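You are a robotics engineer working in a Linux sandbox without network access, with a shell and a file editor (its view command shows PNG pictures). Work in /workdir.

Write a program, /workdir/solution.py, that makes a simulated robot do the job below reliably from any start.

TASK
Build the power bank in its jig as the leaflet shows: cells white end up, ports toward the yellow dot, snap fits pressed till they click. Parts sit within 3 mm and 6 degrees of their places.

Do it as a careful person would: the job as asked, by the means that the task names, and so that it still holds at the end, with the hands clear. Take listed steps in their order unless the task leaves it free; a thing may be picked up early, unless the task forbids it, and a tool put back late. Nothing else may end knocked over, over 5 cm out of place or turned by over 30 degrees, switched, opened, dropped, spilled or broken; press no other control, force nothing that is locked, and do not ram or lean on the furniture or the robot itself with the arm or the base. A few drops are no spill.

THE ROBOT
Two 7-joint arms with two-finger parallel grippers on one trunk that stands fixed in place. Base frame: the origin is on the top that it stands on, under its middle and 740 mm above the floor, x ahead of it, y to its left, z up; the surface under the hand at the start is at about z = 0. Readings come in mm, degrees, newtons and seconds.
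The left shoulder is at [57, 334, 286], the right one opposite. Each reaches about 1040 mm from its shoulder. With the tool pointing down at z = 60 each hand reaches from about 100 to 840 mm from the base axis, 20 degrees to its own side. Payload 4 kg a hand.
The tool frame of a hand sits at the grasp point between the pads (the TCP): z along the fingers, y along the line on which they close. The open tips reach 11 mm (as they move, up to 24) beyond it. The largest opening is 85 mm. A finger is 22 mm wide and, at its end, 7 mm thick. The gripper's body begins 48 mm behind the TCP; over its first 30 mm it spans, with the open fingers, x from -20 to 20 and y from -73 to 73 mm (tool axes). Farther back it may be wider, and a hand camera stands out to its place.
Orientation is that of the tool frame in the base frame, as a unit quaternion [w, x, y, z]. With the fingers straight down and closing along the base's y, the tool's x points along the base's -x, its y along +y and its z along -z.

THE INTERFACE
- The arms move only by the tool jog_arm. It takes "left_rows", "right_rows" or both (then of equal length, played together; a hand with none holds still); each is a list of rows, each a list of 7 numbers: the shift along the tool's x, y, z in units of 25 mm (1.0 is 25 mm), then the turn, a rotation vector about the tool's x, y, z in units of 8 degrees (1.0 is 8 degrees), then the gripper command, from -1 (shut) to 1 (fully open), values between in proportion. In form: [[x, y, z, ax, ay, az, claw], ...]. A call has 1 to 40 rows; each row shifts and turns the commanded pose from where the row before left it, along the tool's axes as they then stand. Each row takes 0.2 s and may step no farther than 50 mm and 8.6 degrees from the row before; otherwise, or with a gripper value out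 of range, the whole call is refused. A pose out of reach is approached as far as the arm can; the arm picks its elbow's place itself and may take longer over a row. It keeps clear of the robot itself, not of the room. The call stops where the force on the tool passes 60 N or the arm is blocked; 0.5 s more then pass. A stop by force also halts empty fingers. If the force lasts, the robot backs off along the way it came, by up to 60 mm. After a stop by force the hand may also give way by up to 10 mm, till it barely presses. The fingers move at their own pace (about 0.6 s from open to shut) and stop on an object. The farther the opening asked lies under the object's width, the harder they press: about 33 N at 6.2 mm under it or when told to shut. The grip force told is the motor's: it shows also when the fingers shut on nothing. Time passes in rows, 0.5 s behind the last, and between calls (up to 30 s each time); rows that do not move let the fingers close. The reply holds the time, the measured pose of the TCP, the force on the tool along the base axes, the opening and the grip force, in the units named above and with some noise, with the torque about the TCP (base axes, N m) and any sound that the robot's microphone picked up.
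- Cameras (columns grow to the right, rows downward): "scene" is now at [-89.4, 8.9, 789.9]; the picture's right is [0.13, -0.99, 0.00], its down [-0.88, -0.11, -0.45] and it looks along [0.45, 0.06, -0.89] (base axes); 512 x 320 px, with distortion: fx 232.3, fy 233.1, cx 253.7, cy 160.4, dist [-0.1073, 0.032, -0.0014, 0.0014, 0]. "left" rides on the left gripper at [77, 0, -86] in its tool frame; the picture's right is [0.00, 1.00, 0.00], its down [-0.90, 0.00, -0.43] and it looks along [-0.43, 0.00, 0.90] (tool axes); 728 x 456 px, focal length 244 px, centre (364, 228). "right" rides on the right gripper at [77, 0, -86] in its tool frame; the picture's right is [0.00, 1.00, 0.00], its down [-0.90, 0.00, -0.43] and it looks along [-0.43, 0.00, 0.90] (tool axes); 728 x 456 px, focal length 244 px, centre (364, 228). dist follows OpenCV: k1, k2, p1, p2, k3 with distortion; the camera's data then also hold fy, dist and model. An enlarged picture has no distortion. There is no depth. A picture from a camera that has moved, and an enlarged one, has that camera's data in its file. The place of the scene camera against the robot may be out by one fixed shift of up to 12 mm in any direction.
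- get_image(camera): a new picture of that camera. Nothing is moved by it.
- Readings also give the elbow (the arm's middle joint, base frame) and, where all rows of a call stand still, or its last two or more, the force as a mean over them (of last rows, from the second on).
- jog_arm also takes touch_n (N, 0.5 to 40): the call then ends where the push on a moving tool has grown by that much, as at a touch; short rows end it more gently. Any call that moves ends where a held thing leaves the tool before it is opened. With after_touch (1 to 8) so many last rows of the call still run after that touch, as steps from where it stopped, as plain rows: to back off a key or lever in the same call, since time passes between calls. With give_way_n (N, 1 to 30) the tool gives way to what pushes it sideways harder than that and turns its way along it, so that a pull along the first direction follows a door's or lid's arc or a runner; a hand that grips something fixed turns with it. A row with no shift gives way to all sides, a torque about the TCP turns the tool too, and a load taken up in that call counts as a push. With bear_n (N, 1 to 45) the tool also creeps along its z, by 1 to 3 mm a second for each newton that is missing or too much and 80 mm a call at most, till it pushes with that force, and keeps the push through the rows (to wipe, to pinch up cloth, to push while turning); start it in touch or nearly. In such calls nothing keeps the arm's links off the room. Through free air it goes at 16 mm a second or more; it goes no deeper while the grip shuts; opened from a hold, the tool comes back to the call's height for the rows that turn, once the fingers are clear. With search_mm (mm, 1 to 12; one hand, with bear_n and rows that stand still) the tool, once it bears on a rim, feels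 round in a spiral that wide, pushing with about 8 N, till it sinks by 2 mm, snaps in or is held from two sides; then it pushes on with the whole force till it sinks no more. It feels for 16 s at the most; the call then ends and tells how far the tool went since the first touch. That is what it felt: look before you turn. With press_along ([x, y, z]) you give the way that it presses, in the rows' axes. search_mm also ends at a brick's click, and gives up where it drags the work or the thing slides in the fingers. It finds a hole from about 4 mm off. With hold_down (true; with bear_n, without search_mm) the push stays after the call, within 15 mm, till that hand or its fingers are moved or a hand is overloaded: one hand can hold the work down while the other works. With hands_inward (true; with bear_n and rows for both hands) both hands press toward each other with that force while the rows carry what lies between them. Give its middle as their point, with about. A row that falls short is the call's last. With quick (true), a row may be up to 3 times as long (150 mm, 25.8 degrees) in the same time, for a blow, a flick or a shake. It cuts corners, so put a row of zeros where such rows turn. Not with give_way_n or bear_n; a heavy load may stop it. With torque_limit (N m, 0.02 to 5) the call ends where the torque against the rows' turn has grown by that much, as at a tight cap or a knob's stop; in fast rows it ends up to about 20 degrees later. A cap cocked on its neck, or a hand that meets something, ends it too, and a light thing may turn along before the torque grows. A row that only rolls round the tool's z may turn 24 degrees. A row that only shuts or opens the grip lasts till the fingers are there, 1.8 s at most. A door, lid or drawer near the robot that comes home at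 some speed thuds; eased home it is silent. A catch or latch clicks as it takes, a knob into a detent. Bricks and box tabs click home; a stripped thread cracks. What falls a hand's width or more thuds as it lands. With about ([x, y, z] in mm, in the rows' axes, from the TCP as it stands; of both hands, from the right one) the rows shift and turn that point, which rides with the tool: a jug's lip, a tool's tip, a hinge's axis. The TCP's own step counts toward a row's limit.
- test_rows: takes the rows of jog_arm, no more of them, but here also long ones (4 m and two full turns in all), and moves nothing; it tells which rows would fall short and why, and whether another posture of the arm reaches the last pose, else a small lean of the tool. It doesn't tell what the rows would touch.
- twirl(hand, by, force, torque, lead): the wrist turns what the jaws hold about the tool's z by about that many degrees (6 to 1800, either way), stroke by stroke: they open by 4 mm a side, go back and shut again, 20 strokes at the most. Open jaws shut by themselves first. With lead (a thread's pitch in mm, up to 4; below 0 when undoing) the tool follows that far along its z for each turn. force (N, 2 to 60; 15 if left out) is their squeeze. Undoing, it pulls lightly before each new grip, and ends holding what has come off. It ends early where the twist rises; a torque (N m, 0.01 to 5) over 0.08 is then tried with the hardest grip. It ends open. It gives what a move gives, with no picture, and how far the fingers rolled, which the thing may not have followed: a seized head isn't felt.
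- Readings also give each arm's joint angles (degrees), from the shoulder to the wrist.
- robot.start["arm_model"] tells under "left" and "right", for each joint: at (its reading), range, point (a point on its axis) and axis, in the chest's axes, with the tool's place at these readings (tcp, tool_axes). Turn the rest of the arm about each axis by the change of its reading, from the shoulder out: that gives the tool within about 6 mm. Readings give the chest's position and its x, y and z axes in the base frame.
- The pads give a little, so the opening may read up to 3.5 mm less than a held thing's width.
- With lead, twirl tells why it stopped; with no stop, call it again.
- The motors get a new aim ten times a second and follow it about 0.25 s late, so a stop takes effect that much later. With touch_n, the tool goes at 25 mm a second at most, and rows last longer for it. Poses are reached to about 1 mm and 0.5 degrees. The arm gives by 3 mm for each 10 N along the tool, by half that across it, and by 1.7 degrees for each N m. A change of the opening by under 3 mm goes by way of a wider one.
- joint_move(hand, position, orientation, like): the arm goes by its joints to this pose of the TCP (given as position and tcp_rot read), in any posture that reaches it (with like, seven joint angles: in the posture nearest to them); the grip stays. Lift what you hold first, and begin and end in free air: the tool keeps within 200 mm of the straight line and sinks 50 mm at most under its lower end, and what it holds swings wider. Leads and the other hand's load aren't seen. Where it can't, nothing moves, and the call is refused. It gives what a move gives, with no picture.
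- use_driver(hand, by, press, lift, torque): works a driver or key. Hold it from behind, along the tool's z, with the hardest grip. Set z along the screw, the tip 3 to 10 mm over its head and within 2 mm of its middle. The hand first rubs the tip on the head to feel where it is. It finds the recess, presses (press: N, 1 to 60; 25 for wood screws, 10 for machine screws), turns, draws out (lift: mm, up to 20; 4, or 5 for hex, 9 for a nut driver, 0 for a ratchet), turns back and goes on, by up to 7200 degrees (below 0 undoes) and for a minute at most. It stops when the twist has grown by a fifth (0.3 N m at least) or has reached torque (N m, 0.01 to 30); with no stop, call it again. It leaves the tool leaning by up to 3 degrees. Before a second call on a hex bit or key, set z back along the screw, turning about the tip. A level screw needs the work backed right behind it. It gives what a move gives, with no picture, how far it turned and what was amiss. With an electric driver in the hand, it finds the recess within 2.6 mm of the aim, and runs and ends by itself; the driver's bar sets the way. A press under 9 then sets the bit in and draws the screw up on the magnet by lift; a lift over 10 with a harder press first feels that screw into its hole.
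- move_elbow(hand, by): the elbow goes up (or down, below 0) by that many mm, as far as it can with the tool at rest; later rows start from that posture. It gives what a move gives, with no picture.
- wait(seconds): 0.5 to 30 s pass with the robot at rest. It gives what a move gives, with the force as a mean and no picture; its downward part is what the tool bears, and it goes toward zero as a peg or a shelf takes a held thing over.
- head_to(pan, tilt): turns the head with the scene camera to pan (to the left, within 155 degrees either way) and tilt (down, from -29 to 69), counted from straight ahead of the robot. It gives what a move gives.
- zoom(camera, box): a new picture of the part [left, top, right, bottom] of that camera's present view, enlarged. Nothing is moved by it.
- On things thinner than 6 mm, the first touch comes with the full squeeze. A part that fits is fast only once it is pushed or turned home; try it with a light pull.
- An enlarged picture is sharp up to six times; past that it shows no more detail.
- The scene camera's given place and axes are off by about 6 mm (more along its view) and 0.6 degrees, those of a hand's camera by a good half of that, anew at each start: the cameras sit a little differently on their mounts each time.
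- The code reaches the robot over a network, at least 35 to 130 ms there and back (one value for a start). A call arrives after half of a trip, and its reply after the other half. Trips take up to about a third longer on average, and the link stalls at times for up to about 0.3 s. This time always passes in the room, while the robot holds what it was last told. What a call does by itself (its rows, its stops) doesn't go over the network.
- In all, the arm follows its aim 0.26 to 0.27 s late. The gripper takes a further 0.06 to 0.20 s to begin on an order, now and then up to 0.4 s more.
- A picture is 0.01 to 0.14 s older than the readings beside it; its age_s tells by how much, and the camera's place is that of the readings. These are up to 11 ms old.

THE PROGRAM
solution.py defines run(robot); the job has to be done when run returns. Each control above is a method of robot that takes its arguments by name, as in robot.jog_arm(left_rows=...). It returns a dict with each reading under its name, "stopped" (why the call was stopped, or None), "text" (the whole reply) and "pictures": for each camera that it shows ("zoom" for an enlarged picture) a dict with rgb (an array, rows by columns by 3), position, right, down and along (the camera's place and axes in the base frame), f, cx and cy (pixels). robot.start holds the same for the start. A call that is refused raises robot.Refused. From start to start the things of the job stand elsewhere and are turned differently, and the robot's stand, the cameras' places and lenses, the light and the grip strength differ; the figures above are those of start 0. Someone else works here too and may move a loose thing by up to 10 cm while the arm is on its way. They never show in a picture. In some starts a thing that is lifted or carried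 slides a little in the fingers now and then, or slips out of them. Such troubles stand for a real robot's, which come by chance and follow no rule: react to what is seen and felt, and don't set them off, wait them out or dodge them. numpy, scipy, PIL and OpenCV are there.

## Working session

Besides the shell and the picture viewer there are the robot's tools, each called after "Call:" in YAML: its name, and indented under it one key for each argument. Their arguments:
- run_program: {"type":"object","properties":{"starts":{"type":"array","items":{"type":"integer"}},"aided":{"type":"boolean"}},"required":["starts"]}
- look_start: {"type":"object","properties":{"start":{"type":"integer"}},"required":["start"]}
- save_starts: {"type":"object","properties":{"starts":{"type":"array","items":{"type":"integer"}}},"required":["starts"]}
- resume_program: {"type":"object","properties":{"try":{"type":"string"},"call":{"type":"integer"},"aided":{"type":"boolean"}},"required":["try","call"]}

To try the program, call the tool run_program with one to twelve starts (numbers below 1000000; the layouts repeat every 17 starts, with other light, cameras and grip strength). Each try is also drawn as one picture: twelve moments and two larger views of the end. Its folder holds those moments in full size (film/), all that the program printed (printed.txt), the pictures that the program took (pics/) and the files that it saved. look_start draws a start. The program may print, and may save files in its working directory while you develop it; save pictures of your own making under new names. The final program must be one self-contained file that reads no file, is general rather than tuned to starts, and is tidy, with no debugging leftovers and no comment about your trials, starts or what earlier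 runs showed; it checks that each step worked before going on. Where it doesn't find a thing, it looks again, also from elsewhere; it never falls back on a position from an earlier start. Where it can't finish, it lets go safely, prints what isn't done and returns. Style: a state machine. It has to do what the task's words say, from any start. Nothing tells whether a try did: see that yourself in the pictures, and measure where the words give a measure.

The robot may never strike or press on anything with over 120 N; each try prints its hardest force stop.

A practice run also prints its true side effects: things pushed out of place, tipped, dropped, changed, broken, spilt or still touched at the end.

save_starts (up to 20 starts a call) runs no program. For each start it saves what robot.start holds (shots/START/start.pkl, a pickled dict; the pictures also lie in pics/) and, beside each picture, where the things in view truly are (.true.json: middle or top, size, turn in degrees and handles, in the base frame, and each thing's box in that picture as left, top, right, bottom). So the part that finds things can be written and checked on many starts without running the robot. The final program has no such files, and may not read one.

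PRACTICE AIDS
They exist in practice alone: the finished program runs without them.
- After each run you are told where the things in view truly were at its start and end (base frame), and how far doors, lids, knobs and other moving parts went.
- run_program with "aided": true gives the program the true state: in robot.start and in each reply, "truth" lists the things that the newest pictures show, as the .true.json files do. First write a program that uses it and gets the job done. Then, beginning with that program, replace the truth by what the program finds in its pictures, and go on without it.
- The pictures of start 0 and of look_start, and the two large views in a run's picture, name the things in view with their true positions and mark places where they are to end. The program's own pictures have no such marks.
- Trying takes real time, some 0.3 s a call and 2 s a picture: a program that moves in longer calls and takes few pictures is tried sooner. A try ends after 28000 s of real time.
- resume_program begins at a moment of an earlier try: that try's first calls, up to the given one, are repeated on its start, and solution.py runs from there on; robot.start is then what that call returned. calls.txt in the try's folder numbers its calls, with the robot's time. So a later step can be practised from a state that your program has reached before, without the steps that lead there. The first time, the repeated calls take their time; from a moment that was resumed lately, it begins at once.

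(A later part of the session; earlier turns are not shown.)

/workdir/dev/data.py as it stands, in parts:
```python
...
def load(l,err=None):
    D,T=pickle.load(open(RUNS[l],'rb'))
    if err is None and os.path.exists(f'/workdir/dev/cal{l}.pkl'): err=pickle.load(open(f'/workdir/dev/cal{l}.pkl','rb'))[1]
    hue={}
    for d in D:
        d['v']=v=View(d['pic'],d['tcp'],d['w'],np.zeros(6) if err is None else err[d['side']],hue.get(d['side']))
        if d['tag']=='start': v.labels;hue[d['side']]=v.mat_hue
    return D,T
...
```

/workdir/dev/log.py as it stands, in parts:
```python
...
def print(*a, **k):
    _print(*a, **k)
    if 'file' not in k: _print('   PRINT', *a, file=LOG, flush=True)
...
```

Call:
run_program:
  starts: [51,52,53,54,55,56,61,62]
  aided: true

```text
start 51: the program ran to its end; ended at 490 s after 365 calls; force stops 0; side effects: pb top is still touched; picture: runs/023_start51/film.png
truly, at the start (base frame, mm): purple cell middle [404.0, 247.0, 33.0], turned -111.0 degrees; purple cell middle [404.0, 328.0, 33.0], turned -48.0 degrees; purple cell middle [460.0, 272.0, 37.0], turned 16.0 degrees; purple cell middle [460.0, 239.0, 37.0], turned 69.0 degrees; purple cell middle [460.0, 206.0, 37.0], turned 122.0 degrees; purple cell middle [450.0, -8.0, 33.0], turned -141.0 degrees; red cell holder middle [523.0, 441.0, 9.0], turned -44.0 degrees; white bottom cap middle [138.0, 230.0, 7.0], turned -8.0 degrees; black cell holder middle [236.0, 77.0, 13.0], turned 146.0 degrees; charge board middle [175.0, -253.0, 7.0], turned -16.0 degrees; torch reflector middle [441.0, 110.0, 6.0], turned 176.0 degrees; teal sleeve middle [461.0, -252.0, 46.0], turned -103.0 degrees; white top cap middle [184.0, -63.0, 5.0],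 turned -120.0 degrees; orange button middle [309.0, -360.0, 5.0], turned 168.0 degrees; yellow torch lens middle [387.0, -353.0, 5.0], turned 113.0 degrees; dust stopper middle [383.0, -251.0, 7.0], turned -73.0 degrees
truly, at the end (base frame, mm): purple cell middle [404.0, 247.0, 33.0], turned -111.0 degrees; purple cell middle [404.0, 328.0, 33.0], turned -48.0 degrees; purple cell middle [460.0, 272.0, 37.0], turned 16.0 degrees; purple cell middle [460.0, 239.0, 37.0], turned 69.0 degrees; purple cell middle [460.0, 206.0, 37.0], turned 122.0 degrees; purple cell middle [540.0, 325.0, 33.0], turned -160.0 degrees; red cell holder middle [523.0, 441.0, 9.0], turned -44.0 degrees; white bottom cap middle [138.0, 230.0, 7.0], turned -8.0 degrees; black cell holder middle [236.0, 77.0, 13.0], turned 146.0 degrees; charge board middle [175.0, -253.0, 7.0], turned -16.0 degrees; torch reflector middle [441.0, 110.0, 6.0], turned 176.0 degrees; teal sleeve middle [461.0, -252.0, 46.0], turned -103.0 degrees; white top cap middle [434.0, 37.0, 288.0], turned -177.0 degrees; yellow torch lens middle [387.0, -353.0, 5.0], turned 113.0 degrees; dust stopper middle [482.0, -120.0, 7.0], turned -180.0 degrees; power bank leaflet middle [634.0, 30.0, 133.0], turned -90.0 degrees
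ed (forearm on something outside); the commanded pose is now the measured one
HAND_OVER: stopped in row 4 (right hand): the arm was blocked (forearm on something outside); the commanded pose is now the measured one
HAND_OVER: stopped in row 4 (right hand): the arm was blocked (forearm on something outside); the commanded pose is now the measured one
HAND_OVER: stopped in row 4 (right hand): the arm was blocked (forearm on something outside); the commanded pose is now the measured one
HAND_OVER: stopped in row 4 (right hand): the arm was blocked (forearm on something outside); the commanded pose is now the measured one
HAND_OVER: stopped in row 4 (right hand): the arm was blocked (forearm on something outside); the commanded pose is now the measured one
HAND_OVER: stopped in row 4 (right hand): the arm was blocked; the commanded pose is now the measured one
HAND_OVER: stopped in row 4 (right hand): the arm was blocked (forearm on something outside); the commanded pose is now the measured one
HAND_OVER: stopped in row 4 (right hand): the arm was blocked (forearm on something outside); the commanded pose is now the measured one
HAND_OVER: stopped in row 3 (right hand): the arm was blocked (forearm on something outside); the commanded pose is now the measured one
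HAND_OVER: stopped in row 4 (right hand): the arm was blocked (forearm on something outside); the commanded pose is now the measured one
HAND_OVER: stopped in row 4 (right hand): the arm was blocked (forearm on something outside); the commanded pose is now the measured one
HAND_OVER: stopped in row 4 (right hand): the arm was blocked (forearm on something outside); the commanded pose is now the measured one
HAND_OVER: stopped in row 4 (right hand): the arm was blocked (forearm on something outside); the commanded pose is now the measured one
HAND_OVER: stopped in row 3 (right hand): the arm was blocked (forearm on something outside); the commanded pose is now the measured one
HAND_OVER: stopped in row 4 (right hand): the arm was blocked (forearm on something outside); the commanded pose is now the measured one
HAND_OVER: stopped in row 4 (right hand): the arm was blocked (forearm on something outside); the commanded pose is now the measured one
WITHDRAW: stopped in row 3 (right hand): the arm was blocked; the commanded pose is now the measured one
Not built in: top cap, dust stopper, red cell holder, torch reflector, charge board, cell, black cell holder, torch lens, bottom cap, dust stopper, button.

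start 52: the program ran to its end; ended at 105 s after 60 calls; force stops 0; side effects: none; picture: runs/023_start52/film.png
truly, at the start (base frame, mm): purple cell middle [253.0, 265.0, 33.0], turned -141.0 degrees; purple cell middle [552.0, 283.0, 33.0], turned -66.0 degrees; purple cell middle [460.0, 272.0, 37.0], turned 16.0 degrees; purple cell middle [308.0, 126.0, 33.0], turned 11.0 degrees; purple cell middle [460.0, 206.0, 37.0], turned 122.0 degrees; purple cell middle [434.0, 23.0, 33.0], turned -67.0 degrees; red cell holder middle [342.0, 217.0, 9.0], turned 85.0 degrees; white bottom cap middle [149.0, 133.0, 7.0], turned -28.0 degrees; black cell holder middle [421.0, 401.0, 13.0], turned 13.0 degrees; charge board middle [225.0, 21.0, 7.0], turned -15.0 degrees; torch reflector middle [275.0, -46.0, 6.0], turned -59.0 degrees; teal sleeve middle [498.0, -255.0, 46.0], turned 169.0 degrees; white top cap middle [185.0, -113.0, 5.0], turned 20.0 degrees; orange button middle [187.0, -54.0, 5.0], turned -87.0 degrees; yellow torch lens middle [365.0, -375.0, 5.0], turned 25.0 degrees; dust stopper middle [329.0, 9.0, 7.0], turned 44.0 degrees
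truly, at the end (base frame, mm): purple cell middle [253.0, 265.0, 33.0], turned -141.0 degrees; purple cell middle [552.0, 283.0, 33.0], turned -66.0 degrees; purple cell middle [460.0, 272.0, 37.0], turned 16.0 degrees; purple cell middle [308.0, 126.0, 33.0], turned 11.0 degrees; purple cell middle [460.0, 206.0, 37.0], turned 122.0 degrees; purple cell middle [434.0, 23.0, 33.0], turned -67.0 degrees; red cell holder middle [342.0, 217.0, 9.0], turned 85.0 degrees; white bottom cap middle [149.0, 133.0, 7.0], turned -28.0 degrees; black cell holder middle [421.0, 401.0, 13.0], turned 13.0 degrees; charge board middle [225.0, 21.0, 7.0], turned -15.0 degrees; torch reflector middle [275.0, -46.0, 6.0], turned -59.0 degrees; teal sleeve middle [498.0, -255.0, 46.0], turned 169.0 degrees; white top cap middle [185.0, -113.0, 5.0], turned 20.0 degrees; orange button middle [187.0, -54.0, 5.0], turned -87.0 degrees; yellow torch lens middle [365.0, -375.0, 5.0], turned 25.0 degrees; dust stopper middle [329.0, 9.0, 7.0], turned 44.0 degrees
SURVEY: the left arm fell short by 12 mm and 9 degrees
SURVEY: the left arm fell short by 15 mm and 11 degrees
SURVEY: the left arm fell short by 17 mm and 12 degrees
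Not built in: dust stopper, red cell holder, cell, charge board, torch reflector, top cap, button, black cell holder, cell, torch lens, bottom cap, dust stopper.

start 53: the program ran to its end; ended at 1484 s after 927 calls; force stops 0; side effects: pressed on wally- with the arm or base; picture: runs/023_start53/film.png
truly, at the start (base frame, mm): purple cell middle [479.0, 370.0, 33.0], turned -18.0 degrees; purple cell middle [153.0, 346.0, 33.0], turned 128.0 degrees; purple cell middle [505.0, 331.0, 33.0], turned -26.0 degrees; purple cell middle [410.0, 289.0, 37.0], turned 69.0 degrees; purple cell middle [277.0, 250.0, 33.0], turned 50.0 degrees; purple cell middle [270.0, 47.0, 33.0], turned 61.0 degrees; red cell holder middle [236.0, 424.0, 9.0], turned -26.0 degrees; white bottom cap middle [149.0, 228.0, 7.0], turned 153.0 degrees; black cell holder middle [221.0, 112.0, 13.0], turned 17.0 degrees; charge board middle [316.0, -179.0, 7.0], turned -106.0 degrees; teal sleeve middle [398.0, -128.0, 46.0], turned -111.0 degrees; white top cap middle [332.0, -305.0, 5.0], turned 134.0 degrees; yellow torch lens middle [451.0, -35.0, 5.0], turned 47.0 degrees; dust stopper middle [382.0, 13.0, 5.0], turned -100.0 degrees; power bank leaflet middle [584.0, 80.0, 133.0], turned -90.0 degrees
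truly, at the end (base frame, mm): purple cell middle [330.0, 90.0, 60.0], turned 28.0 degrees; purple cell middle [330.0, 28.0, 60.0], turned -27.0 degrees; purple cell middle [330.0, 50.0, 60.0], turned 1.0 degrees; purple cell middle [330.0, 70.0, 60.0], turned 9.0 degrees; purple cell middle [330.0, 111.0, 60.0], turned -148.0 degrees; red cell holder middle [330.0, 80.0, 92.0], turned -90.0 degrees; white bottom cap middle [330.0, 80.0, 19.0], turned -90.0 degrees; black cell holder middle [330.0, 80.0, 35.0], turned 90.0 degrees; charge board middle [330.0, 80.0, 104.0], turned -90.0 degrees; torch reflector middle [330.0, 40.0, 104.0], turned -166.0 degrees; teal sleeve middle [330.0, 80.0, 65.0], turned -90.0 degrees; white top cap middle [330.0, 80.0, 113.0], turned -90.0 degrees; orange button middle [165.0, -35.0, 5.0], turned 14.0 degrees; yellow torch lens middle [451.0, -35.0, 5.0], turned 47.0 degrees; dust stopper middle [382.0, 13.0, 5.0], turned -100.0 degrees; power bank leaflet middle [584.0, 80.0, 133.0], turned -90.0 degrees
ped in row 4 (right hand): the arm was blocked (upper arm on something outside); the commanded pose is now the measured one
CHOOSE: stopped in row 3 (right hand): the arm was blocked (upper arm on something outside); the commanded pose is now the measured one
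CHOOSE: stopped in row 3 (right hand): the arm was blocked (upper arm on something outside); the commanded pose is now the measured one
CHOOSE: stopped in row 3 (right hand): the arm was blocked (upper arm on something outside); the commanded pose is now the measured one
CHOOSE: stopped in row 3 (right hand): the arm was blocked (upper arm on something outside); the commanded pose is now the measured one
CHOOSE: stopped in row 3 (right hand): the arm was blocked (upper arm on something outside); the commanded pose is now the measured one
CHOOSE: stopped in row 3 (right hand): the arm was blocked (upper arm on something outside); the commanded pose is now the measured one
CHOOSE: stopped in row 3 (right hand): the arm was blocked (upper arm on something outside); the commanded pose is now the measured one
CHOOSE: stopped in row 3 (right hand): the arm was blocked (upper arm on something outside); the commanded pose is now the measured one
CHOOSE: stopped in row 3 (right hand): the arm was blocked (upper arm on something outside); the commanded pose is now the measured one
CHOOSE: stopped in row 3 (right hand): the arm was blocked (upper arm on something outside); the commanded pose is now the measured one
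CHOOSE: stopped in row 3 (right hand): the arm was blocked (upper arm on something outside); the commanded pose is now the measured one
CHOOSE: stopped in row 4 (right hand): the arm was blocked (upper arm on something outside); the commanded pose is now the measured one
CHOOSE: stopped in row 3 (right hand): the arm was blocked (upper arm on something outside); the commanded pose is now the measured one
CHOOSE: stopped in row 3 (right hand): the arm was blocked (upper arm on something outside); the commanded pose is now the measured one
CHOOSE: stopped in row 3 (right hand): the arm was blocked (upper arm on something outside); the commanded pose is now the measured one
CHOOSE: stopped in row 5 (right hand): the arm was blocked (upper arm on something outside); the commanded pose is now the measured one
WITHDRAW: stopped in row 3 (right hand): the arm was blocked (upper arm on something outside); the commanded pose is now the measured one
Not built in: torch lens, button, dust stopper, dust stopper.

start 54: the program ran to its end; ended at 1524 s after 734 calls; force stops 0; side effects: none; picture: runs/023_start54/film.png
truly, at the start (base frame, mm): purple cell middle [578.0, 460.0, 33.0], turned 108.0 degrees; purple cell middle [460.0, 404.0, 37.0], turned -37.0 degrees; purple cell middle [460.0, 372.0, 37.0], turned 16.0 degrees; purple cell middle [460.0, 339.0, 37.0], turned 69.0 degrees; purple cell middle [109.0, 162.0, 33.0], turned -82.0 degrees; purple cell middle [315.0, 180.0, 33.0], turned 83.0 degrees; red cell holder middle [296.0, 444.0, 9.0], turned 118.0 degrees; white bottom cap middle [173.0, 220.0, 7.0], turned -80.0 degrees; black cell holder middle [474.0, 144.0, 13.0], turned 129.0 degrees; charge board middle [195.0,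 -55.0, 13.0], turned -164.0 degrees; torch reflector middle [462.0, 59.0, 6.0], turned 6.0 degrees; teal sleeve middle [196.0, 62.0, 46.0], turned -135.0 degrees; white top cap middle [339.0, -227.0, 5.0], turned 92.0 degrees; orange button middle [285.0, 144.0, 5.0], turned 165.0 degrees; yellow torch lens middle [405.0, -109.0, 5.0], turned -124.0 degrees; dust stopper middle [456.0, -2.0, 7.0], turned -83.0 degrees
truly, at the end (base frame, mm): purple cell middle [380.0, 79.0, 60.0], turned 18.0 degrees; purple cell middle [380.0, 100.0, 60.0], turned -82.0 degrees; purple cell middle [380.0, 141.0, 60.0], turned -51.0 degrees; purple cell middle [380.0, 120.0, 60.0], turned 69.0 degrees; purple cell middle [380.0, 181.0, 60.0], turned -105.0 degrees; purple cell middle [380.0, 161.0, 60.0], turned 38.0 degrees; red cell holder middle [380.0, 130.0, 92.0], turned 90.0 degrees; white bottom cap middle [380.0, 130.0, 19.0], turned -90.0 degrees; black cell holder middle [380.0, 130.0, 35.0], turned 90.0 degrees; charge board middle [380.0, 130.0, 104.0], turned -90.0 degrees; torch reflector middle [379.0, 89.0, 104.0], turned 59.0 degrees; teal sleeve middle [196.0, 62.0, 46.0], turned -135.0 degrees; white top cap middle [339.0, -227.0, 5.0], turned 92.0 degrees; orange button middle [285.0, 144.0, 5.0], turned 165.0 degrees; yellow torch lens middle [405.0, -109.0, 5.0], turned -124.0 degrees; dust stopper middle [456.0, -2.0, 7.0], turned -83.0 degrees
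CHOOSE: stopped in row 13 (right hand): the arm was blocked (upper arm on something outside); the commanded pose is now the measured one
CHOOSE: stopped (right hand): the arm was blocked (upper arm on something outside); the commanded pose is now the measured one
The torch reflector is not where it was seen.
CHOOSE: stopped in row 13 (right hand): the arm was blocked (upper arm on something outside); the commanded pose is now the measured one
CHOOSE: stopped in row 5 (right hand): the arm was blocked (upper arm on something outside); the commanded pose is now the measured one
CHOOSE: stopped in row 5 (right hand): the arm was blocked (upper arm on something outside); the commanded pose is now the measured one
Not built in: torch reflector, sleeve, top cap, torch lens, button, dust stopper, dust stopper.

start 55: the program ran to its end; ended at 207 s after 132 calls; force stops 0; side effects: none; picture: runs/023_start55/film.png
truly, at the start (base frame, mm): purple cell middle [529.0, 258.0, 33.0], turned -72.0 degrees; purple cell middle [519.0, 208.0, 33.0], turned -162.0 degrees; purple cell middle [396.0, 224.0, 33.0], turned -108.0 degrees; purple cell middle [339.0, 166.0, 33.0], turned -123.0 degrees; purple cell middle [416.0, 183.0, 33.0], turned -130.0 degrees; purple cell middle [433.0, -106.0, 33.0], turned -159.0 degrees; red cell holder middle [293.0, 46.0, 9.0], turned 177.0 degrees; white bottom cap middle [243.0, -46.0, 7.0], turned -24.0 degrees; black cell holder middle [407.0, 338.0, 13.0], turned -148.0 degrees; charge board middle [356.0, -272.0, 15.0], turned 143.0 degrees; torch reflector middle [422.0, -396.0, 6.0], turned 77.0 degrees; teal sleeve middle [462.0, -206.0, 46.0], turned -76.0 degrees; white top cap middle [366.0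, -401.0, 5.0], turned -92.0 degrees; orange button middle [418.0, -357.0, 5.0], turned 115.0 degrees; yellow torch lens middle [266.0, -204.0, 5.0], turned -145.0 degrees; dust stopper middle [561.0, -310.0, 7.0], turned -73.0 degrees
truly, at the end (base frame, mm): purple cell middle [529.0, 258.0, 33.0], turned -72.0 degrees; purple cell middle [519.0, 208.0, 33.0], turned -162.0 degrees; purple cell middle [396.0, 224.0, 33.0], turned -108.0 degrees; purple cell middle [339.0, 166.0, 33.0], turned -123.0 degrees; purple cell middle [416.0, 183.0, 33.0], turned -130.0 degrees; purple cell middle [433.0, -106.0, 33.0], turned -159.0 degrees; red cell holder middle [293.0, 46.0, 9.0], turned 177.0 degrees; white bottom cap middle [243.0, -46.0, 7.0], turned -24.0 degrees; black cell holder middle [407.0, 338.0, 13.0], turned -148.0 degrees; charge board middle [356.0, -272.0, 15.0], turned 143.0 degrees; torch reflector middle [422.0, -396.0, 6.0], turned 77.0 degrees; teal sleeve middle [462.0, -206.0, 46.0], turned -76.0 degrees; white top cap middle [366.0, -401.0, 5.0], turned -92.0 degrees; orange button middle [418.0, -357.0, 5.0], turned 115.0 degrees; yellow torch lens middle [266.0, -204.0, 5.0], turned -145.0 degrees; dust stopper middle [561.0, -310.0, 7.0], turned -73.0 degrees
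SURVEY: the right arm fell short by 28 mm and 49 degrees
SURVEY: the right arm fell short by 19 mm and 31 degrees
SURVEY: the right arm fell short by 19 mm and 35 degrees
Not built in: black cell holder, torch reflector, cell, top cap, dust stopper, charge board, cell, red cell holder, torch lens, torch reflector, bottom cap, button.

start 56: the program ran to its end; ended at 103 s after 58 calls; force stops 0; side effects: none; picture: runs/023_start56/film.png
truly, at the start (base frame, mm): purple cell middle [352.0, 363.0, 33.0], turned 35.0 degrees; purple cell middle [526.0, 332.0, 33.0], turned 125.0 degrees; purple cell middle [402.0, 310.0, 33.0], turned -12.0 degrees; purple cell middle [460.0, 239.0, 37.0], turned 69.0 degrees; purple cell middle [400.0, 207.0, 33.0], turned 174.0 degrees; purple cell middle [273.0, 17.0, 33.0], turned -14.0 degrees; red cell holder middle [211.0, 100.0, 9.0], turned -79.0 degrees; white bottom cap middle [139.0, 240.0, 7.0], turned -164.0 degrees; black cell holder middle [350.0, 170.0, 13.0], turned -180.0 degrees; charge board middle [108.0, 52.0, 7.0], turned 79.0 degrees; torch reflector middle [317.0, -187.0, 6.0], turned -176.0 degrees; teal sleeve middle [431.0, -163.0, 46.0], turned 18.0 degrees; white top cap middle [356.0, -329.0, 5.0], turned -169.0 degrees; orange button middle [236.0, -73.0, 5.0], turned -163.0 degrees; yellow torch lens middle [450.0, -12.0, 5.0], turned 141.0 degrees; dust stopper middle [494.0, 40.0, 7.0], turned 178.0 degrees
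truly, at the end (base frame, mm): purple cell middle [352.0, 363.0, 33.0], turned 35.0 degrees; purple cell middle [526.0, 332.0, 33.0], turned 125.0 degrees; purple cell middle [402.0, 310.0, 33.0], turned -12.0 degrees; purple cell middle [460.0, 239.0, 37.0], turned 69.0 degrees; purple cell middle [400.0, 207.0, 33.0], turned 174.0 degrees; purple cell middle [273.0, 17.0, 33.0], turned -14.0 degrees; red cell holder middle [211.0, 100.0, 9.0], turned -79.0 degrees; white bottom cap middle [139.0, 240.0, 7.0], turned -164.0 degrees; black cell holder middle [350.0, 170.0, 13.0], turned -180.0 degrees; charge board middle [108.0, 52.0, 7.0], turned 79.0 degrees; torch reflector middle [317.0, -187.0, 6.0], turned -176.0 degrees; teal sleeve middle [431.0, -163.0, 46.0], turned 18.0 degrees; white top cap middle [356.0, -329.0, 5.0], turned -169.0 degrees; orange button middle [236.0, -73.0, 5.0], turned -163.0 degrees; yellow torch lens middle [450.0, -12.0, 5.0], turned 141.0 degrees; dust stopper middle [494.0, 40.0, 7.0], turned 178.0 degrees
SURVEY: the left arm fell short by 18 mm and 12 degrees
SURVEY: the left arm fell short by 7 mm and 5 degrees
SURVEY: the left arm fell short by 8 mm and 6 degrees
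Not built in: charge board, dust stopper, bottom cap, cell, red cell holder, torch reflector, top cap, cell, black cell holder, dust stopper, torch lens, button.

start 61: the program ran to its end; ended at 1059 s after 560 calls; force stops 0; side effects: none; picture: runs/023_start61/film.png
truly, at the start (base frame, mm): purple cell middle [445.0, 245.0, 33.0], turned -130.0 degrees; purple cell middle [348.0, 35.0, 33.0], turned 136.0 degrees; purple cell middle [400.0, -27.0, 33.0], turned -146.0 degrees; purple cell middle [406.0, 44.0, 33.0], turned -80.0 degrees; purple cell middle [434.0, -204.0, 33.0], turned 137.0 degrees; purple cell middle [484.0, -215.0, 33.0], turned 21.0 degrees; red cell holder middle [216.0, 21.0, 9.0], turned 91.0 degrees; white bottom cap middle [162.0, -151.0, 7.0], turned -96.0 degrees; black cell holder middle [295.0, 219.0, 13.0], turned 96.0 degrees; charge board middle [356.0, -353.0, 7.0], turned -96.0 degrees; torch reflector middle [221.0, -294.0, 6.0], turned 52.0 degrees; teal sleeve middle [523.0, -459.0, 46.0], turned -57.0 degrees; white top cap middle [370.0, -534.0, 5.0], turned 86.0 degrees; orange button middle [487.0, -134.0, 5.0], turned -80.0 degrees; yellow torch lens middle [270.0, -277.0, 5.0], turned -5.0 degrees; dust stopper middle [329.0, -194.0, 5.0], turned 103.0 degrees
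truly, at the end (base frame, mm): purple cell middle [380.0, -119.0, 60.0], turned 162.0 degrees; purple cell middle [380.0, -201.0, 60.0], turned 159.0 degrees; purple cell middle [380.0, -140.0, 60.0], turned -123.0 degrees; purple cell middle [380.0, -180.0, 60.0], turned -58.0 degrees; purple cell middle [380.0, -160.0, 60.0], turned -155.0 degrees; purple cell middle [380.0, -221.0, 60.0], turned 89.0 degrees; red cell holder middle [380.0, -170.0, 92.0], turned 90.0 degrees; white bottom cap middle [380.0, -170.0, 19.0], turned -90.0 degrees; black cell holder middle [380.0, -170.0, 35.0], turned 90.0 degrees; charge board middle [356.0, -353.0, 7.0], turned -96.0 degrees; teal sleeve middle [523.0, -459.0, 46.0], turned -57.0 degrees; white top cap middle [370.0, -534.0, 5.0], turned 86.0 degrees; orange button middle [487.0, -134.0, 5.0], turned -80.0 degrees; yellow torch lens middle [270.0, -277.0, 5.0], turned -5.0 degrees; dust stopper middle [290.0, 0.0, 5.0], turned 120.0 degrees; board holder leaflet middle [429.0, 650.0, 133.0], turned -90.0 degrees
CARRY: DEV drop
Not built in: charge board, torch reflector, sleeve, top cap, torch lens, button, dust stopper, dust stopper.

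start 62: the program ran to its end; ended at 2101 s after 1537 calls; force stops 1, the hardest at 76 N; side effects: pb lower is still touched; picture: runs/023_start62/film.png
truly, at the start (base frame, mm): purple cell middle [374.0, 226.0, 33.0], turned 106.0 degrees; purple cell middle [375.0, 64.0, 33.0], turned 118.0 degrees; purple cell middle [585.0, 84.0, 33.0], turned -146.0 degrees; purple cell middle [510.0, 28.0, 33.0], turned -102.0 degrees; purple cell middle [460.0, 6.0, 37.0], turned 122.0 degrees; purple cell middle [407.0, -320.0, 33.0], turned -170.0 degrees; red cell holder middle [231.0, -168.0, 9.0], turned 55.0 degrees; white bottom cap middle [459.0, -214.0, 7.0], turned -82.0 degrees; black cell holder middle [183.0, 78.0, 13.0], turned 136.0 degrees; charge board middle [368.0, -500.0, 7.0], turned 107.0 degrees; torch reflector middle [471.0, -312.0, 6.0], turned -150.0 degrees; teal sleeve middle [478.0, -423.0, 46.0], turned -93.0 degrees; orange button middle [284.0, -537.0, 5.0], turned -56.0 degrees; yellow torch lens middle [285.0, -268.0, 5.0], turned 64.0 degrees; dust stopper middle [316.0, -393.0, 7.0], turned -49.0 degrees; dust stopper middle [272.0, -451.0, 7.0], turned -169.0 degrees
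truly, at the end (base frame, mm): purple cell middle [516.0, 200.0, 33.0], turned 106.0 degrees; purple cell middle [389.0, 225.0, 9.0], turned -149.0 degrees; purple cell middle [585.0, 84.0, 33.0], turned -146.0 degrees; purple cell middle [510.0, 28.0, 33.0], turned -102.0 degrees; purple cell middle [426.0, -19.0, 9.0], turned 1.0 degrees; purple cell middle [407.0, -320.0, 33.0], turned -170.0 degrees; red cell holder middle [540.0, 325.0, 9.0], turned -30.0 degrees; white bottom cap middle [316.0, 98.0, 7.0], turned -89.0 degrees; black cell holder middle [189.0, 74.0, 13.0], turned 90.0 degrees; charge board middle [391.0, -600.0, 7.0], turned 150.0 degrees; torch reflector middle [544.0, -490.0, 7.0], turned -160.0 degrees; teal sleeve middle [478.0, -423.0, 46.0], turned -93.0 degrees; white top cap middle [363.0, -699.0, 5.0], turned -30.0 degrees; yellow torch lens middle [285.0, -268.0, 5.0], turned 64.0 degrees; dust stopper middle [490.0, -624.0, 7.0], turned -33.0 degrees; dust stopper middle [272.0, -451.0, 7.0], turned -169.0 degrees
CARRY: DEV drop
CARRY: DEV drop
CARRY: DEV drop
The torch reflector is not where it was seen.
The torch reflector is not where it was seen.
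The torch reflector is not where it was seen.
CARRY: DEV drop
CARRY: DEV drop
TAKE: the fingers met something at the dust stopper
TAKE: the fingers met something at the dust stopper
CARRY: DEV drop
CARRY: DEV drop
CHOOSE: stopped in row 9 (left hand): the force on the tool passed its limit at 76 N (the readings are from after the stop); the commanded pose is now the measured one
CHOOSE: the left arm fell short by 110 mm and 1 degrees
CHOOSE: stopped in row 2 (left hand): the held thing left the tool; the commanded pose is now the measured one
CARRY: DEV drop
dev time cap
```

```bash
cd /workdir; for s in 52 55 56; do echo "== $s"; python3 -c "
import pickle;s=pickle.load(open('shots/$s/start.pkl','rb'));print([ (k,s[k]) for k in ('left_position','left_joint angles','left_elbow','right_position','right_joint angles','right_elbow')])"; grep -v "^     view" runs/023_start$s/log.txt | sed 's/ F \[[^]]*\]//; s/  */ /g' | cut -c1-200 | tail -n +2 | head -22; done
```

```text
== 52
[('left_position', [358.6, 287.8, 338.8]), ('left_joint angles', [121.3, -41.9, 62.4, 103.1, 36.7, 97.6, 119.2]), ('left_elbow', [213.0, 561.2, 607.2]), ('right_position', [375.9, -17.2, 321.6]), ('right_joint angles', [41.0, 18.8, -5.1, 81.0, 1.7, 80.2, 133.9]), ('right_elbow', [164.3, -245.4, 682.9])]
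EXERCISE ('dust stopper', 'flip')
SURVEY dust stopper@12 t=0 real=0 cpu=1
 #1 9.8 l jog_a n=18 [440.2 467. 363.8] w 85.4 ('E', [138.0, 547.0, 640.0], [107.0, -34.0, 90.0, 83.0, 34.0, 96.0, 77.0])
 #2 12.6 l move_ n=0 [440.1 466.8 363.8] w 85.4 ('E', [135.0, 390.0, 697.0], [132.0, -14.0, 148.0, 83.0, 7.0, 86.0, 106.0])
 #5 17.4 r jog_a n=14 [ 439.7 -408.1 364.2] w 85.1 ('E', [137.0, -329.0, 700.0], [6.0, 10.0, 22.0, 85.0, -4.0, 85.0, 106.0])
 #8 21.7 l jog_a n=11 [440.1 166.4 362.9] w 85.4 ('E', [192.0, 359.0, 685.0], [162.0, -19.0, 124.0, 81.0, 16.0, 88.0, 53.0])
 #11 24.6 l jog_a n=5 [415.3 100.4 237.7] w 85.4 
 #12 25.7 l move_ n=0 [416. 99.9 237.8] w 85.4 ('E', [242.0, 333.0, 664.0], [174.0, -26.0, 127.0, 97.0, 22.0, 68.0, 38.0])
 #15 30.4 l jog_a n=15 [387.1 36.8 148.9] w 85.4 ('E', [417.0, 347.0, 503.0], [175.0, -60.0, 93.0, 103.0, 61.0, 81.0, -87.0])
 PRINT SURVEY: the left arm fell short by 12 mm and 9 degrees
SURVEY dust stopper@12 t=30 real=43 cpu=7
 #16 34.0 l jog_a n=14 [418.7 111.1 371.1] w 85.4 ('E', [324.0, 400.0, 606.0], [162.0, -41.0, 82.0, 79.0, 42.0, 103.0, 19.0])
 #17 36.2 l move_ n=0 [418.9 110.8 371.2] w 85.4 ('E', [204.0, 341.0, 680.0], [170.0, -20.0, 123.0, 79.0, 17.0, 90.0, 45.0])
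 #20 42.4 l jog_a n=14 [386.7 37.9 149.6] w 85.4 ('E', [412.0, 348.0, 519.0], [175.0, -57.0, 96.0, 103.0, 59.0, 78.0, -84.0])
 #21 43.3 l move_ n=0 [386.7 37.8 149.5] w 85.4 ('E', [410.0, 348.0, 518.0], [175.0, -57.0, 96.0, 103.0, 59.0, 78.0, -84.0])
 #22 48.3 l jog_a n=21 [440.6 465.1 366. ] w 85.4 ('E', [168.0, 600.0, 590.0], [110.0, -45.0, 76.0, 83.0, 45.0, 105.0, 65.0])
 #23 51.3 l move_ n=0 [441. 464.5 366. ] w 85.4 ('E', [131.0, 393.0, 696.0], [130.0, -14.0, 143.0, 83.0, 8.0, 86.0, 104.0])
 #26 53.4 r jog_a n=1 [ 440.2 -411.2 364.2] w 85.1 
 #29 57.9 l jog_a n=11 [438.3 162.2 365.6] w 85.4 ('E', [195.0, 360.0, 682.0], [161.0, -20.0, 122.0, 81.0, 17.0, 88.0, 52.0])
 #30 59.0 l joint n=0 [440. 163.9 364.5] w 85.4 
 #33 61.8 l jog_a n=5 [412.2 97. 239.5] w 85.4 
 #34 63.0 l move_ n=0 [412.1 97.1 240.1] w 85.4 ('E', [245.0, 338.0, 664.0], [173.0, -27.0, 126.0, 97.0, 23.0, 68.0, 36.0])
== 55
[('left_position', [369.2, 72.1, 336.3]), ('left_joint angles', [27.2, 13.5, -16.1, 86.1, 3.8, 80.9, 136.5]), ('left_elbow', [152.4, 292.5, 696.5]), ('right_position', [424.2, -340.6, 324.4]), ('right_joint angles', [118.6, -39.6, 77.5, 96.4, 38.5, 92.8, 137.6]), ('right_elbow', [194.1, -554.2, 612.0])]
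EXERCISE ('black cell holder', (60, 50))
SURVEY black cell holder@12 t=0 real=0 cpu=1
 #1 7.0 l jog_a n=16 [440.4 375.9 364.6] w 85.1 ('E', [131.0, 334.0, 704.0], [0.0, 9.0, 9.0, 86.0, -2.0, 85.0, 99.0])
 #4 12.7 r jog_a n=20 [ 440.9 -498.3 364.7] w 85.4 ('E', [126.0, -516.0, 659.0], [106.0, -29.0, 102.0, 81.0, 28.0, 92.0, 88.0])
 #5 15.3 r move_ n=0 [ 440.8 -498.3 364.7] w 85.4 ('E', [147.0, -393.0, 694.0], [135.0, -15.0, 155.0, 80.0, 6.0, 86.0, 111.0])
 #8 19.9 l jog_a n=11 [439. 74.4 361.4] w 85.1 ('E', [184.0, 257.0, 681.0], [32.0, 20.0, -3.0, 72.0, 1.0, 88.0, 55.0])
 #9 20.7 l joint n=0 [440. 76. 364.1] w 85.1 
 #12 23.5 l jog_a n=5 [407.9 9.5 241. ] w 85.1 
 #15 28.3 l jog_a n=15 [377.5 -60.8 138.5] w 85.1 ('E', [193.0, 118.0, 627.0], [60.0, 36.0, 15.0, 90.0, -10.0, 56.0, -42.0])
 #18 32.7 l jog_a n=13 [ 378.2 -110.8 140.6] w 85.1 ('E', [242.0, 126.0, 607.0], [49.0, 41.0, -8.0, 80.0, 7.0, 60.0, 31.0])
 #21 37.3 l jog_a n=14 [378.9 -60.8 138.7] w 85.1 ('E', [292.0, 197.0, 609.0], [32.0, 40.0, -32.0, 88.0, 23.0, 58.0, 110.0])
 #24 42.6 l jog_a n=17 [440.3 376.5 364.7] w 85.1 ('E', [127.0, 354.0, 700.0], [-16.0, 10.0, -10.0, 85.0, 2.0, 85.0, 96.0])
 #25 45.4 r jog_a n=11 [ 438.8 -198.9 364.4] w 85.4 ('E', [172.0, -358.0, 691.0], [157.0, -16.0, 127.0, 83.0, 13.0, 87.0, 60.0])
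 #28 48.2 r jog_a n=5 [ 408.2 -131.5 241.8] w 85.4 
 #31 53.1 r jog_a n=15 [376.9 -61.1 140.5] w 85.4 ('E', [342.0, -335.0, 596.0], [176.0, -43.0, 112.0, 108.0, 46.0, 62.0, -82.0])
 #32 54.0 r move_ n=0 [376.8 -61.2 140.7] w 85.4 ('E', [344.0, -340.0, 597.0], [176.0, -43.0, 112.0, 108.0, 46.0, 62.0, -82.0])
 #35 57.2 r jog_a n=13 [377.5 -38.8 140. ] w 85.4 ('E', [412.0, -347.0, 512.0], [175.0, -58.0, 96.0, 106.0, 60.0, 77.0, -54.0])
 PRINT SURVEY: the right arm fell short by 28 mm and 49 degrees
SURVEY black cell holder@12 t=57 real=73 cpu=6
 #36 59.6 l jog_a n=9 [421.3 109.4 370.5] w 85.1 ('E', [177.0, 307.0, 689.0], [16.0, 17.0, -23.0, 76.0, 6.0, 89.0, 53.0])
 #39 65.2 l jog_a n=7 [451.3 299.9 370.6] w 85.1 ('E', [139.0, 346.0, 698.0], [-7.0, 12.0, -15.0, 82.0, 3.0, 87.0, 83.0])
 #40 67.6 r jog_a n=9 [ 421.2 -110.2 370.4] w 85.4 ('E', [327.0, -401.0, 600.0], [163.0, -42.0, 82.0, 79.0, 43.0, 103.0, 18.0])
== 56
[('left_position', [433.2, 328.6, 308.0]), ('left_joint angles', [123.2, -43.7, 77.1, 97.4, 42.5, 93.4, 132.3]), ('left_elbow', [226.3, 563.3, 594.5]), ('right_position', [446.0, -112.5, 318.6]), ('right_joint angles', [6.7, 21.9, -33.6, 81.0, 12.1, 80.7, 139.7]), ('right_elbow', [212.7, -318.2, 680.2])]
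EXERCISE ('charge board', (110, 60))
SURVEY charge board@12 t=0 real=0 cpu=1
 #1 7.6 l jog_a n=11 [441.6 463. 364.3] w 85.5 ('E', [131.0, 520.0, 655.0], [108.0, -30.0, 96.0, 83.0, 29.0, 93.0, 81.0])
 #2 9.7 l move_ n=0 [441.6 462.5 364.4] w 85.5 ('E', [131.0, 412.0, 693.0], [123.0, -16.0, 133.0, 83.0, 11.0, 86.0, 101.0])
 #5 14.8 r jog_a n=17 [ 439.3 -411.8 363.3] w 85.3 ('E', [131.0, -357.0, 700.0], [-20.0, 11.0, -9.0, 84.0, 2.0, 85.0, 101.0])
 #8 20.0 l jog_a n=11 [440. 162.1 364.4] w 85.5 ('E', [198.0, 360.0, 681.0], [162.0, -20.0, 123.0, 81.0, 17.0, 88.0, 52.0])
 #11 22.8 l jog_a n=5 [410.7 93.8 240.9] w 85.5 
 #12 23.9 l move_ n=0 [411. 94.3 241.7] w 85.5 ('E', [244.0, 333.0, 664.0], [174.0, -26.0, 126.0, 97.0, 23.0, 69.0, 36.0])
 #15 28.5 l jog_a n=15 [383.9 36.3 153.9] w 85.5 ('E', [416.0, 347.0, 507.0], [175.0, -59.0, 92.0, 103.0, 60.0, 81.0, -84.0])
 PRINT SURVEY: the left arm fell short by 18 mm and 12 degrees
SURVEY charge board@12 t=28 real=42 cpu=7
 #16 31.8 l jog_a n=13 [419.5 109. 370.3] w 85.5 ('E', [324.0, 395.0, 608.0], [163.0, -41.0, 83.0, 79.0, 42.0, 103.0, 20.0])
 #17 34.1 l move_ n=0 [419.9 108.7 370.5] w 85.5 ('E', [196.0, 330.0, 683.0], [173.0, -20.0, 128.0, 79.0, 15.0, 89.0, 46.0])
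 #20 40.5 l jog_a n=13 [384.7 35.9 154.8] w 85.5 ('E', [410.0, 344.0, 521.0], [175.0, -57.0, 96.0, 103.0, 58.0, 78.0, -82.0])
 #21 41.4 l move_ n=0 [384.7 36. 155.1] w 85.5 ('E', [407.0, 341.0, 525.0], [175.0, -56.0, 96.0, 103.0, 58.0, 78.0, -81.0])
 #22 46.8 l jog_a n=20 [440.6 467.5 365.5] w 85.5 ('E', [172.0, 606.0, 586.0], [110.0, -46.0, 75.0, 83.0, 46.0, 106.0, 64.0])
 #23 47.6 l joint n=0 [440. 469.9 364.2] w 85.5 
 #24 50.4 l move_ n=0 [440.4 469.7 363.8] w 85.5 ('E', [132.0, 407.0, 692.0], [124.0, -15.0, 136.0, 83.0, 11.0, 86.0, 102.0])
 #27 52.3 r jog_a n=1 [ 439.1 -403.4 363.3] w 85.3 
 #30 57.5 l jog_a n=11 [438.6 172.1 364.6] w 85.5 ('E', [186.0, 359.0, 689.0], [160.0, -19.0, 124.0, 82.0, 16.0, 88.0, 54.0])
 #33 60.3 l jog_a n=5 [411. 104. 239.6] w 85.5 
 #34 61.4 l move_ n=0 [411. 104. 239.5] w 85.5 ('E', [243.0, 339.0, 667.0], [172.0, -26.0, 126.0, 98.0, 22.0, 68.0, 38.0])
```

```bash
cd /workdir; python3 -c "
import pickle,json;s=pickle.load(open('shots/52/start.pkl','rb'));print(json.dumps(s['arm_model'],default=lambda a:a.tolist())[:3000])"; ls runs/023_start52 runs/023_start52/film; head -12 runs/023_start52/calls.txt | cut -c1-200
```

```text
{"left": {"at": [121.33, -41.94, 62.38, 103.11, 36.7, 97.63, 119.21], "range": [[-175.0, 175.0], [-126.0, 126.0], [-175.0, 175.0], [2.0, 145.0], [-175.0, 175.0], [-117.0, 117.0], [-175.0, 175.0]], "point": [[60.0, 330.0, -128.3], [64.6, 327.2, 0.0], [143.1, 444.0, 156.5], [211.5, 562.0, 316.8], [307.6, 379.7, 348.3], [358.7, 287.9, 362.4], [358.6, 287.8, 194.9]], "axis": [[0.0, 0.0, -1.0], [0.8542, -0.52, 0.0], [0.3475, 0.5709, 0.7439], [0.7387, 0.322, -0.5922], [0.4837, -0.8651, 0.133], [0.8728, 0.488, 0.0001], [0.0002, -0.0001, -1.0]], "slides": [false, false, false, false, false, false, false], "tcp": [358.6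, 287.8, 52.9], "tool_axes": [[-1.0, 0.0, -0.0002], [0.0, 1.0, -0.0001], [0.0002, -0.0001, -1.0]]}, "right": {"at": [40.97, 18.85, -5.13, 80.98, 1.68, 80.23, 133.89], "range": [[-175.0, 175.0], [-126.0, 126.0], [-175.0, 175.0], [2.0, 145.0], [-175.0, 175.0], [-117.0, 117.0], [-175.0, 175.0]], "point": [[60.0, -330.0, -128.3], [63.5, -334.1, 0.0], [119.0, -294.3, 199.1], [165.8, -245.3, 398.4], [303.6, -92.8, 363.3], [375.9, -17.5, 345.4], [375.8, -17.3, 177.9]], "axis": [[0.0, 0.0, 1.0], [-0.6556, 0.7551, 0.0], [-0.2439, -0.2118, -0.9464], [-0.7169, 0.6966, 0.0289], [-0.6833, -0.7102, 0.1693], [-0.7206, 0.6933, 0.0001], [-0.0002, -0.0003, 1.0]], "slides": [false, false, false, false, false, false, false], "tcp": [375.8, -17.3, 35.9], "tool_axes": [[-1.0, 0.0, -0.0002], [0.0, 1.0, 0.0003], [0.0002, 0.0003, -1.0]]}}
runs/023_start52:
calls.txt
data.pkl
film
film.png
log.txt
pics
printed.txt
solution.py

runs/023_start52/film:
00_0s.png
01_17s.png
02_23s.png
03_36s.png
04_42s.png
05_53s.png
06_59s.png
07_71s.png
08_79s.png
09_91s.png
10_96s.png
11_105s.png
1 9.8 s jog_arm
2 12.6 s move_elbow
3 13.6 s wait
4 13.7 s zoom
5 17.4 s jog_arm
6 18.4 s wait
7 18.5 s zoom
8 21.7 s jog_arm
9 22.8 s wait
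10 22.9 s zoom
11 24.6 s jog_arm
12 25.7 s move_elbow
```

```bash
cd /workdir; show(){ awk -v p="$2" '$0~p{print NR; exit}' runs/$1/log.txt | while read n; do sed -n "$((n-$3)),$((n+$4))p" runs/$1/log.txt | grep -v "^     view" | sed 's/ F \[[^]]*\]//; s/  */ /g; s/; the commanded.*one//; s/ real=.*//; s/\.0\([],]\)/\1/g' | cut -c1-200; done; }; echo == 53; show 023_start53 "blocked" 32 8; echo == 54; show 023_start54 "blocked" 32 12
```

```text
== 53
EXAMINE charge board@8 t=1021
 update 1.8s 
 #547 1024.9 l jog_a n=3 [ 327.6 -147.2 77.2] w 18.7 
 #548 1025.7 l joint n=0 [ 325. -148.2 77.2] w 18.7 
 measure case 68 charge board [ 316.6 -178.1 6.5] yaw 73.5 tilt 0.0 lvl 0.0 s 0.88 -> charge board [ 315.6 -178.9 6.5] yaw 74.2 tilt 0.0 lvl 0.0 s 0.89 6.1s TRUE [316, -179, 7] yaw -106.0 tilt 0
 measure case 69 top cap [ 332.3 -305.1 5. ] yaw -46.5 tilt 0.0 lvl 0.0 s 0.99 -> top cap [ 331.7 -305.1 5. ] yaw -46.3 tilt 0.0 lvl 0.0 s 0.93 2.5s TRUE [332, -305, 5] yaw 134.0 tilt 0
CHOOSE charge board@8 t=1027
 grasp left charge board [ 315.6 -178.9 6.5] yaw 74.2 tilt 0.0 lvl 0.0 s 0.89 tool [ 324. -149.11 28.27] yaw 74 lean -0 open 19 w 7.0 detours 0 cost -21
TAKE charge board@8 t=1027
 #551 1032.9 l jog_a n=1 [ 323.7 -149.1 77.3] w 18.7 
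 #552 1033.9 l jog_a n=2 [ 323.6 -148.7 43.8] w 18.7 
 #553 1035.7 l jog_a n=6 {'touch_n': 5} [ 324.5 -149.1 28.6] w 18.7 
 #554 1037.1 l jog_a n=2 [ 324.1 -149.1 28.3] w 7.1 
 #555 1038.3 l jog_a n=3 {'touch_n': 8} [ 323.4 -149.8 42.1] w 7.1 
CARRY charge board@8 t=1038
 #557 1041.8 l jog_a n=13 [328.1 110.3 144.5] w 7.1 ('E', [204, 287, 676], [17, 21, -28, 118, 14, 44, 35])
 truly off [-0.15 -0.54 0.6 ] from grip [-0.16 -0.56 -0.53] tilt 0
 held case 70 charge board moved [-0.08 0.09 -0.74] [ 0. 0.72 -0.2 ] support 0.88 n 214 1.5s
 goal [329.95 80.18 97.2 ] tool z 125.01
INSERT charge board@8 t=1043
 #560 1045.3 l jog_a n=1 [328.4 109.6 144.5] w 7.1 
 #561 1046.2 l joint n=0 [329.5 110.8 145.4] w 7.1 
 #562 1047.3 l jog_a n=3 {'touch_n': 4} [330.1 110.8 132.8] w 7.1 
 #563 1049.5 l jog_a n=9 {'touch_n': 3} [330.4 110.5 125.9] w 7.1 HEARD snap stopped in row 8 (left hand): the force on the tool changed by as much as was asked; the commanded pose now lies on the row
 #564 1050.7 l jog_a n=2 [330.4 111.9 125.7] w 16.2 
 #565 1051.5 l jog_a n=1 [329.9 111.2 142.6] w 16.2 
ADVANCE charge board@8 t=1052
CHOOSE torch reflector@7 t=1052
 #567 1056.7 l jog_a n=19 [384.1 563.6 340.4] w 16.2 ('E', [124, 392, 695], [-41, 12, -6, 86, 1, 81, 124])
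 #569 1060.8 r jog_a n=15 [ 631.5 -265.5 129.6] w 26.8 stopped in row 15 (right hand): the arm was blocked (upper arm on something outside) ('E', [296, -534, 572], [-40, 48, -54, 116, -55, -16, 96])
 PRINT CHOOSE: stopped in row 15 (right hand): the arm was blocked (upper arm on something outside)
 #570 1062.2 r jog_a n=4 {'touch_n': 8} [ 632. -266. 150.] w 26.8 
CHOOSE torch reflector@7 t=1062
 #572 1064.3 r jog_a n=4 [ 639.1 -260.4 138.1] w 26.8 stopped in row 4 (right hand): the arm was blocked (upper arm on something outside) 
 PRINT CHOOSE: stopped in row 4 (right hand): the arm was blocked (upper arm on something outside)
 #573 1065.8 r jog_a n=4 {'touch_n': 8} [ 639.5 -259.8 158.3] w 26.8 
CHOOSE torch reflector@7 t=1066
 #575 1068.0 r jog_a n=5 [ 639.9 -258.4 141.2] w 26.8 stopped in row 5 (right hand): the arm was blocked (upper arm on something outside) 
== 54
 #343 610.1 l jog_a n=3 [463.2 60.2 75. ] w 27.4 
DEV FLIP torch reflector
 measure case 44 torch reflector [462.1 58.7 5.5] yaw 0.0 tilt 0.0 lvl 0.0 s 0.96 -> torch reflector [462.5 58.4 5.5] yaw 0.0 tilt 0.0 lvl 0.0 s 0.69 0.9s TRUE [462, 59, 6] yaw 6.0 tilt 0
CHOOSE torch reflector@7 t=611
 #347 618.0 l jog_a n=21 [470.8 -37.1 87.9] w 27.4 ('E', [117, -86, 319], [84, 84, 79, 52, -30, 95, -101])
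 #348 619.0 l joint n=0 [471.2 -39.2 85.6] w 27.4 
 grasp left torch reflector [462.5 58.4 5.5] yaw 0.0 tilt 180.0 lvl 0.0 s 0.80 tool [456.96 45.08 24.81] yaw -112 lean 50 open 27 w 14.8 detours 2 cost 410
EXAMINE torch reflector@7 t=619
 update 6.0s 
 #351 627.2 l jog_a n=3 [442. 12.9 53.1] w 27.4 
 measure case 46 torch reflector [462.5 58.4 5.5] yaw 0.0 tilt 0.0 lvl 0.0 s 0.70 -> torch reflector [462.6 59.5 5.5] yaw 0.0 tilt 0.0 lvl 0.0 s 0.74 0.9s TRUE [462, 59, 6] yaw 6.0 tilt 0
CHOOSE torch reflector@7 t=628
 grasp left torch reflector [462.6 59.5 5.5] yaw 0.0 tilt 180.0 lvl 0.0 s 0.80 tool [457.07 46.19 24.81] yaw -112 lean 50 open 27 w 14.8 detours 2 cost 370
TAKE torch reflector@7 t=628
 #354 630.7 l jog_a n=1 [443.3 14.4 53.2] w 27.4 
 #355 631.8 l jog_a n=2 [452.7 37.8 33.1] w 27.4 
 #356 632.7 l joint n=0 [453.7 37.7 33. ] w 27.4 
 #357 634.2 l jog_a n=4 {'touch_n': 5} [456.5 46.7 24.3] w 27.4 
 #358 635.6 l jog_a n=2 [456.4 46.6 24.4] w 14.7 
 #359 637.0 l jog_a n=3 {'touch_n': 8} [456.6 46.1 39. ] w 14.7 
CARRY torch reflector@7 t=637
DETOUR torch reflector@7 t=637
 #361 643.5 l jog_a n=15 [465.4 -56. 38.1] w 14.7 ('E', [282, 61, 521], [51, 56, 41, 108, -97, 66, -40])
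 #362 646.5 l jog_a n=15 {'touch_n': 2} [464.9 -56.6 25.6] w 14.7 stopped in row 12 (left hand): the force on the tool changed by as much as was asked; the commanded pose now lies on the row's line, a
 #363 647.8 l jog_a n=2 [464.8 -56.6 25.5] w 24.2 
 #364 649.2 l jog_a n=4 [465.1 -35.1 49.9] w 24.2 
CHOOSE torch reflector@7 t=649
 #366 658.6 l jog_a n=40 [342. 600.1 340.9] w 23.7 ('E', [155, 348, 696], [-5, 12, 49, 90, -9, 81, 140])
 #367 659.7 l jog_a n=2 [338.7 617.3 340.4] w 24.1 
 #369 664.1 r jog_a n=13 [ 510.8 -162.8 120.3] w 27.8 stopped in row 13 (right hand): the arm was blocked (upper arm on something outside) ('E', [334, -472, 571], [-26, 48, -27, 104, -42, 47, 131])
 PRINT CHOOSE: stopped in row 13 (right hand): the arm was blocked (upper arm on something outside)
 #370 665.8 r jog_a n=5 {'touch_n': 8} [ 510.9 -162.7 140.6] w 27.8 
CHOOSE torch reflector@7 t=666
 #372 667.9 r jog_a n=4 [ 511.6 -162.8 89. ] w 27.8 
 #373 670.0 r joint n=0 [ 508.9 -157.8 90.4] w 27.8 stopped (right hand): the arm was blocked (upper arm on something outside) 
 PRINT CHOOSE: stopped (right hand): the arm was blocked (upper arm on something outside)
 #374 671.6 r jog_a n=5 {'touch_n': 8} [ 508.8 -157.7 110.2] w 27.8 
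CHOOSE torch reflector@7 t=672
 #376 673.5 r jog_a n=3 [ 508.8 -164.2 85.5] w 27.8 
 grasp right torch reflector [465. -75. 7.4] yaw -90.0 tilt 90.0 lvl 0.0 s 0.80 tool [465. -91.87 24.81] yaw -90 lean 50 open 27 w 14.8 detours 1 cost 199
EXAMINE torch reflector@7 t=674
```

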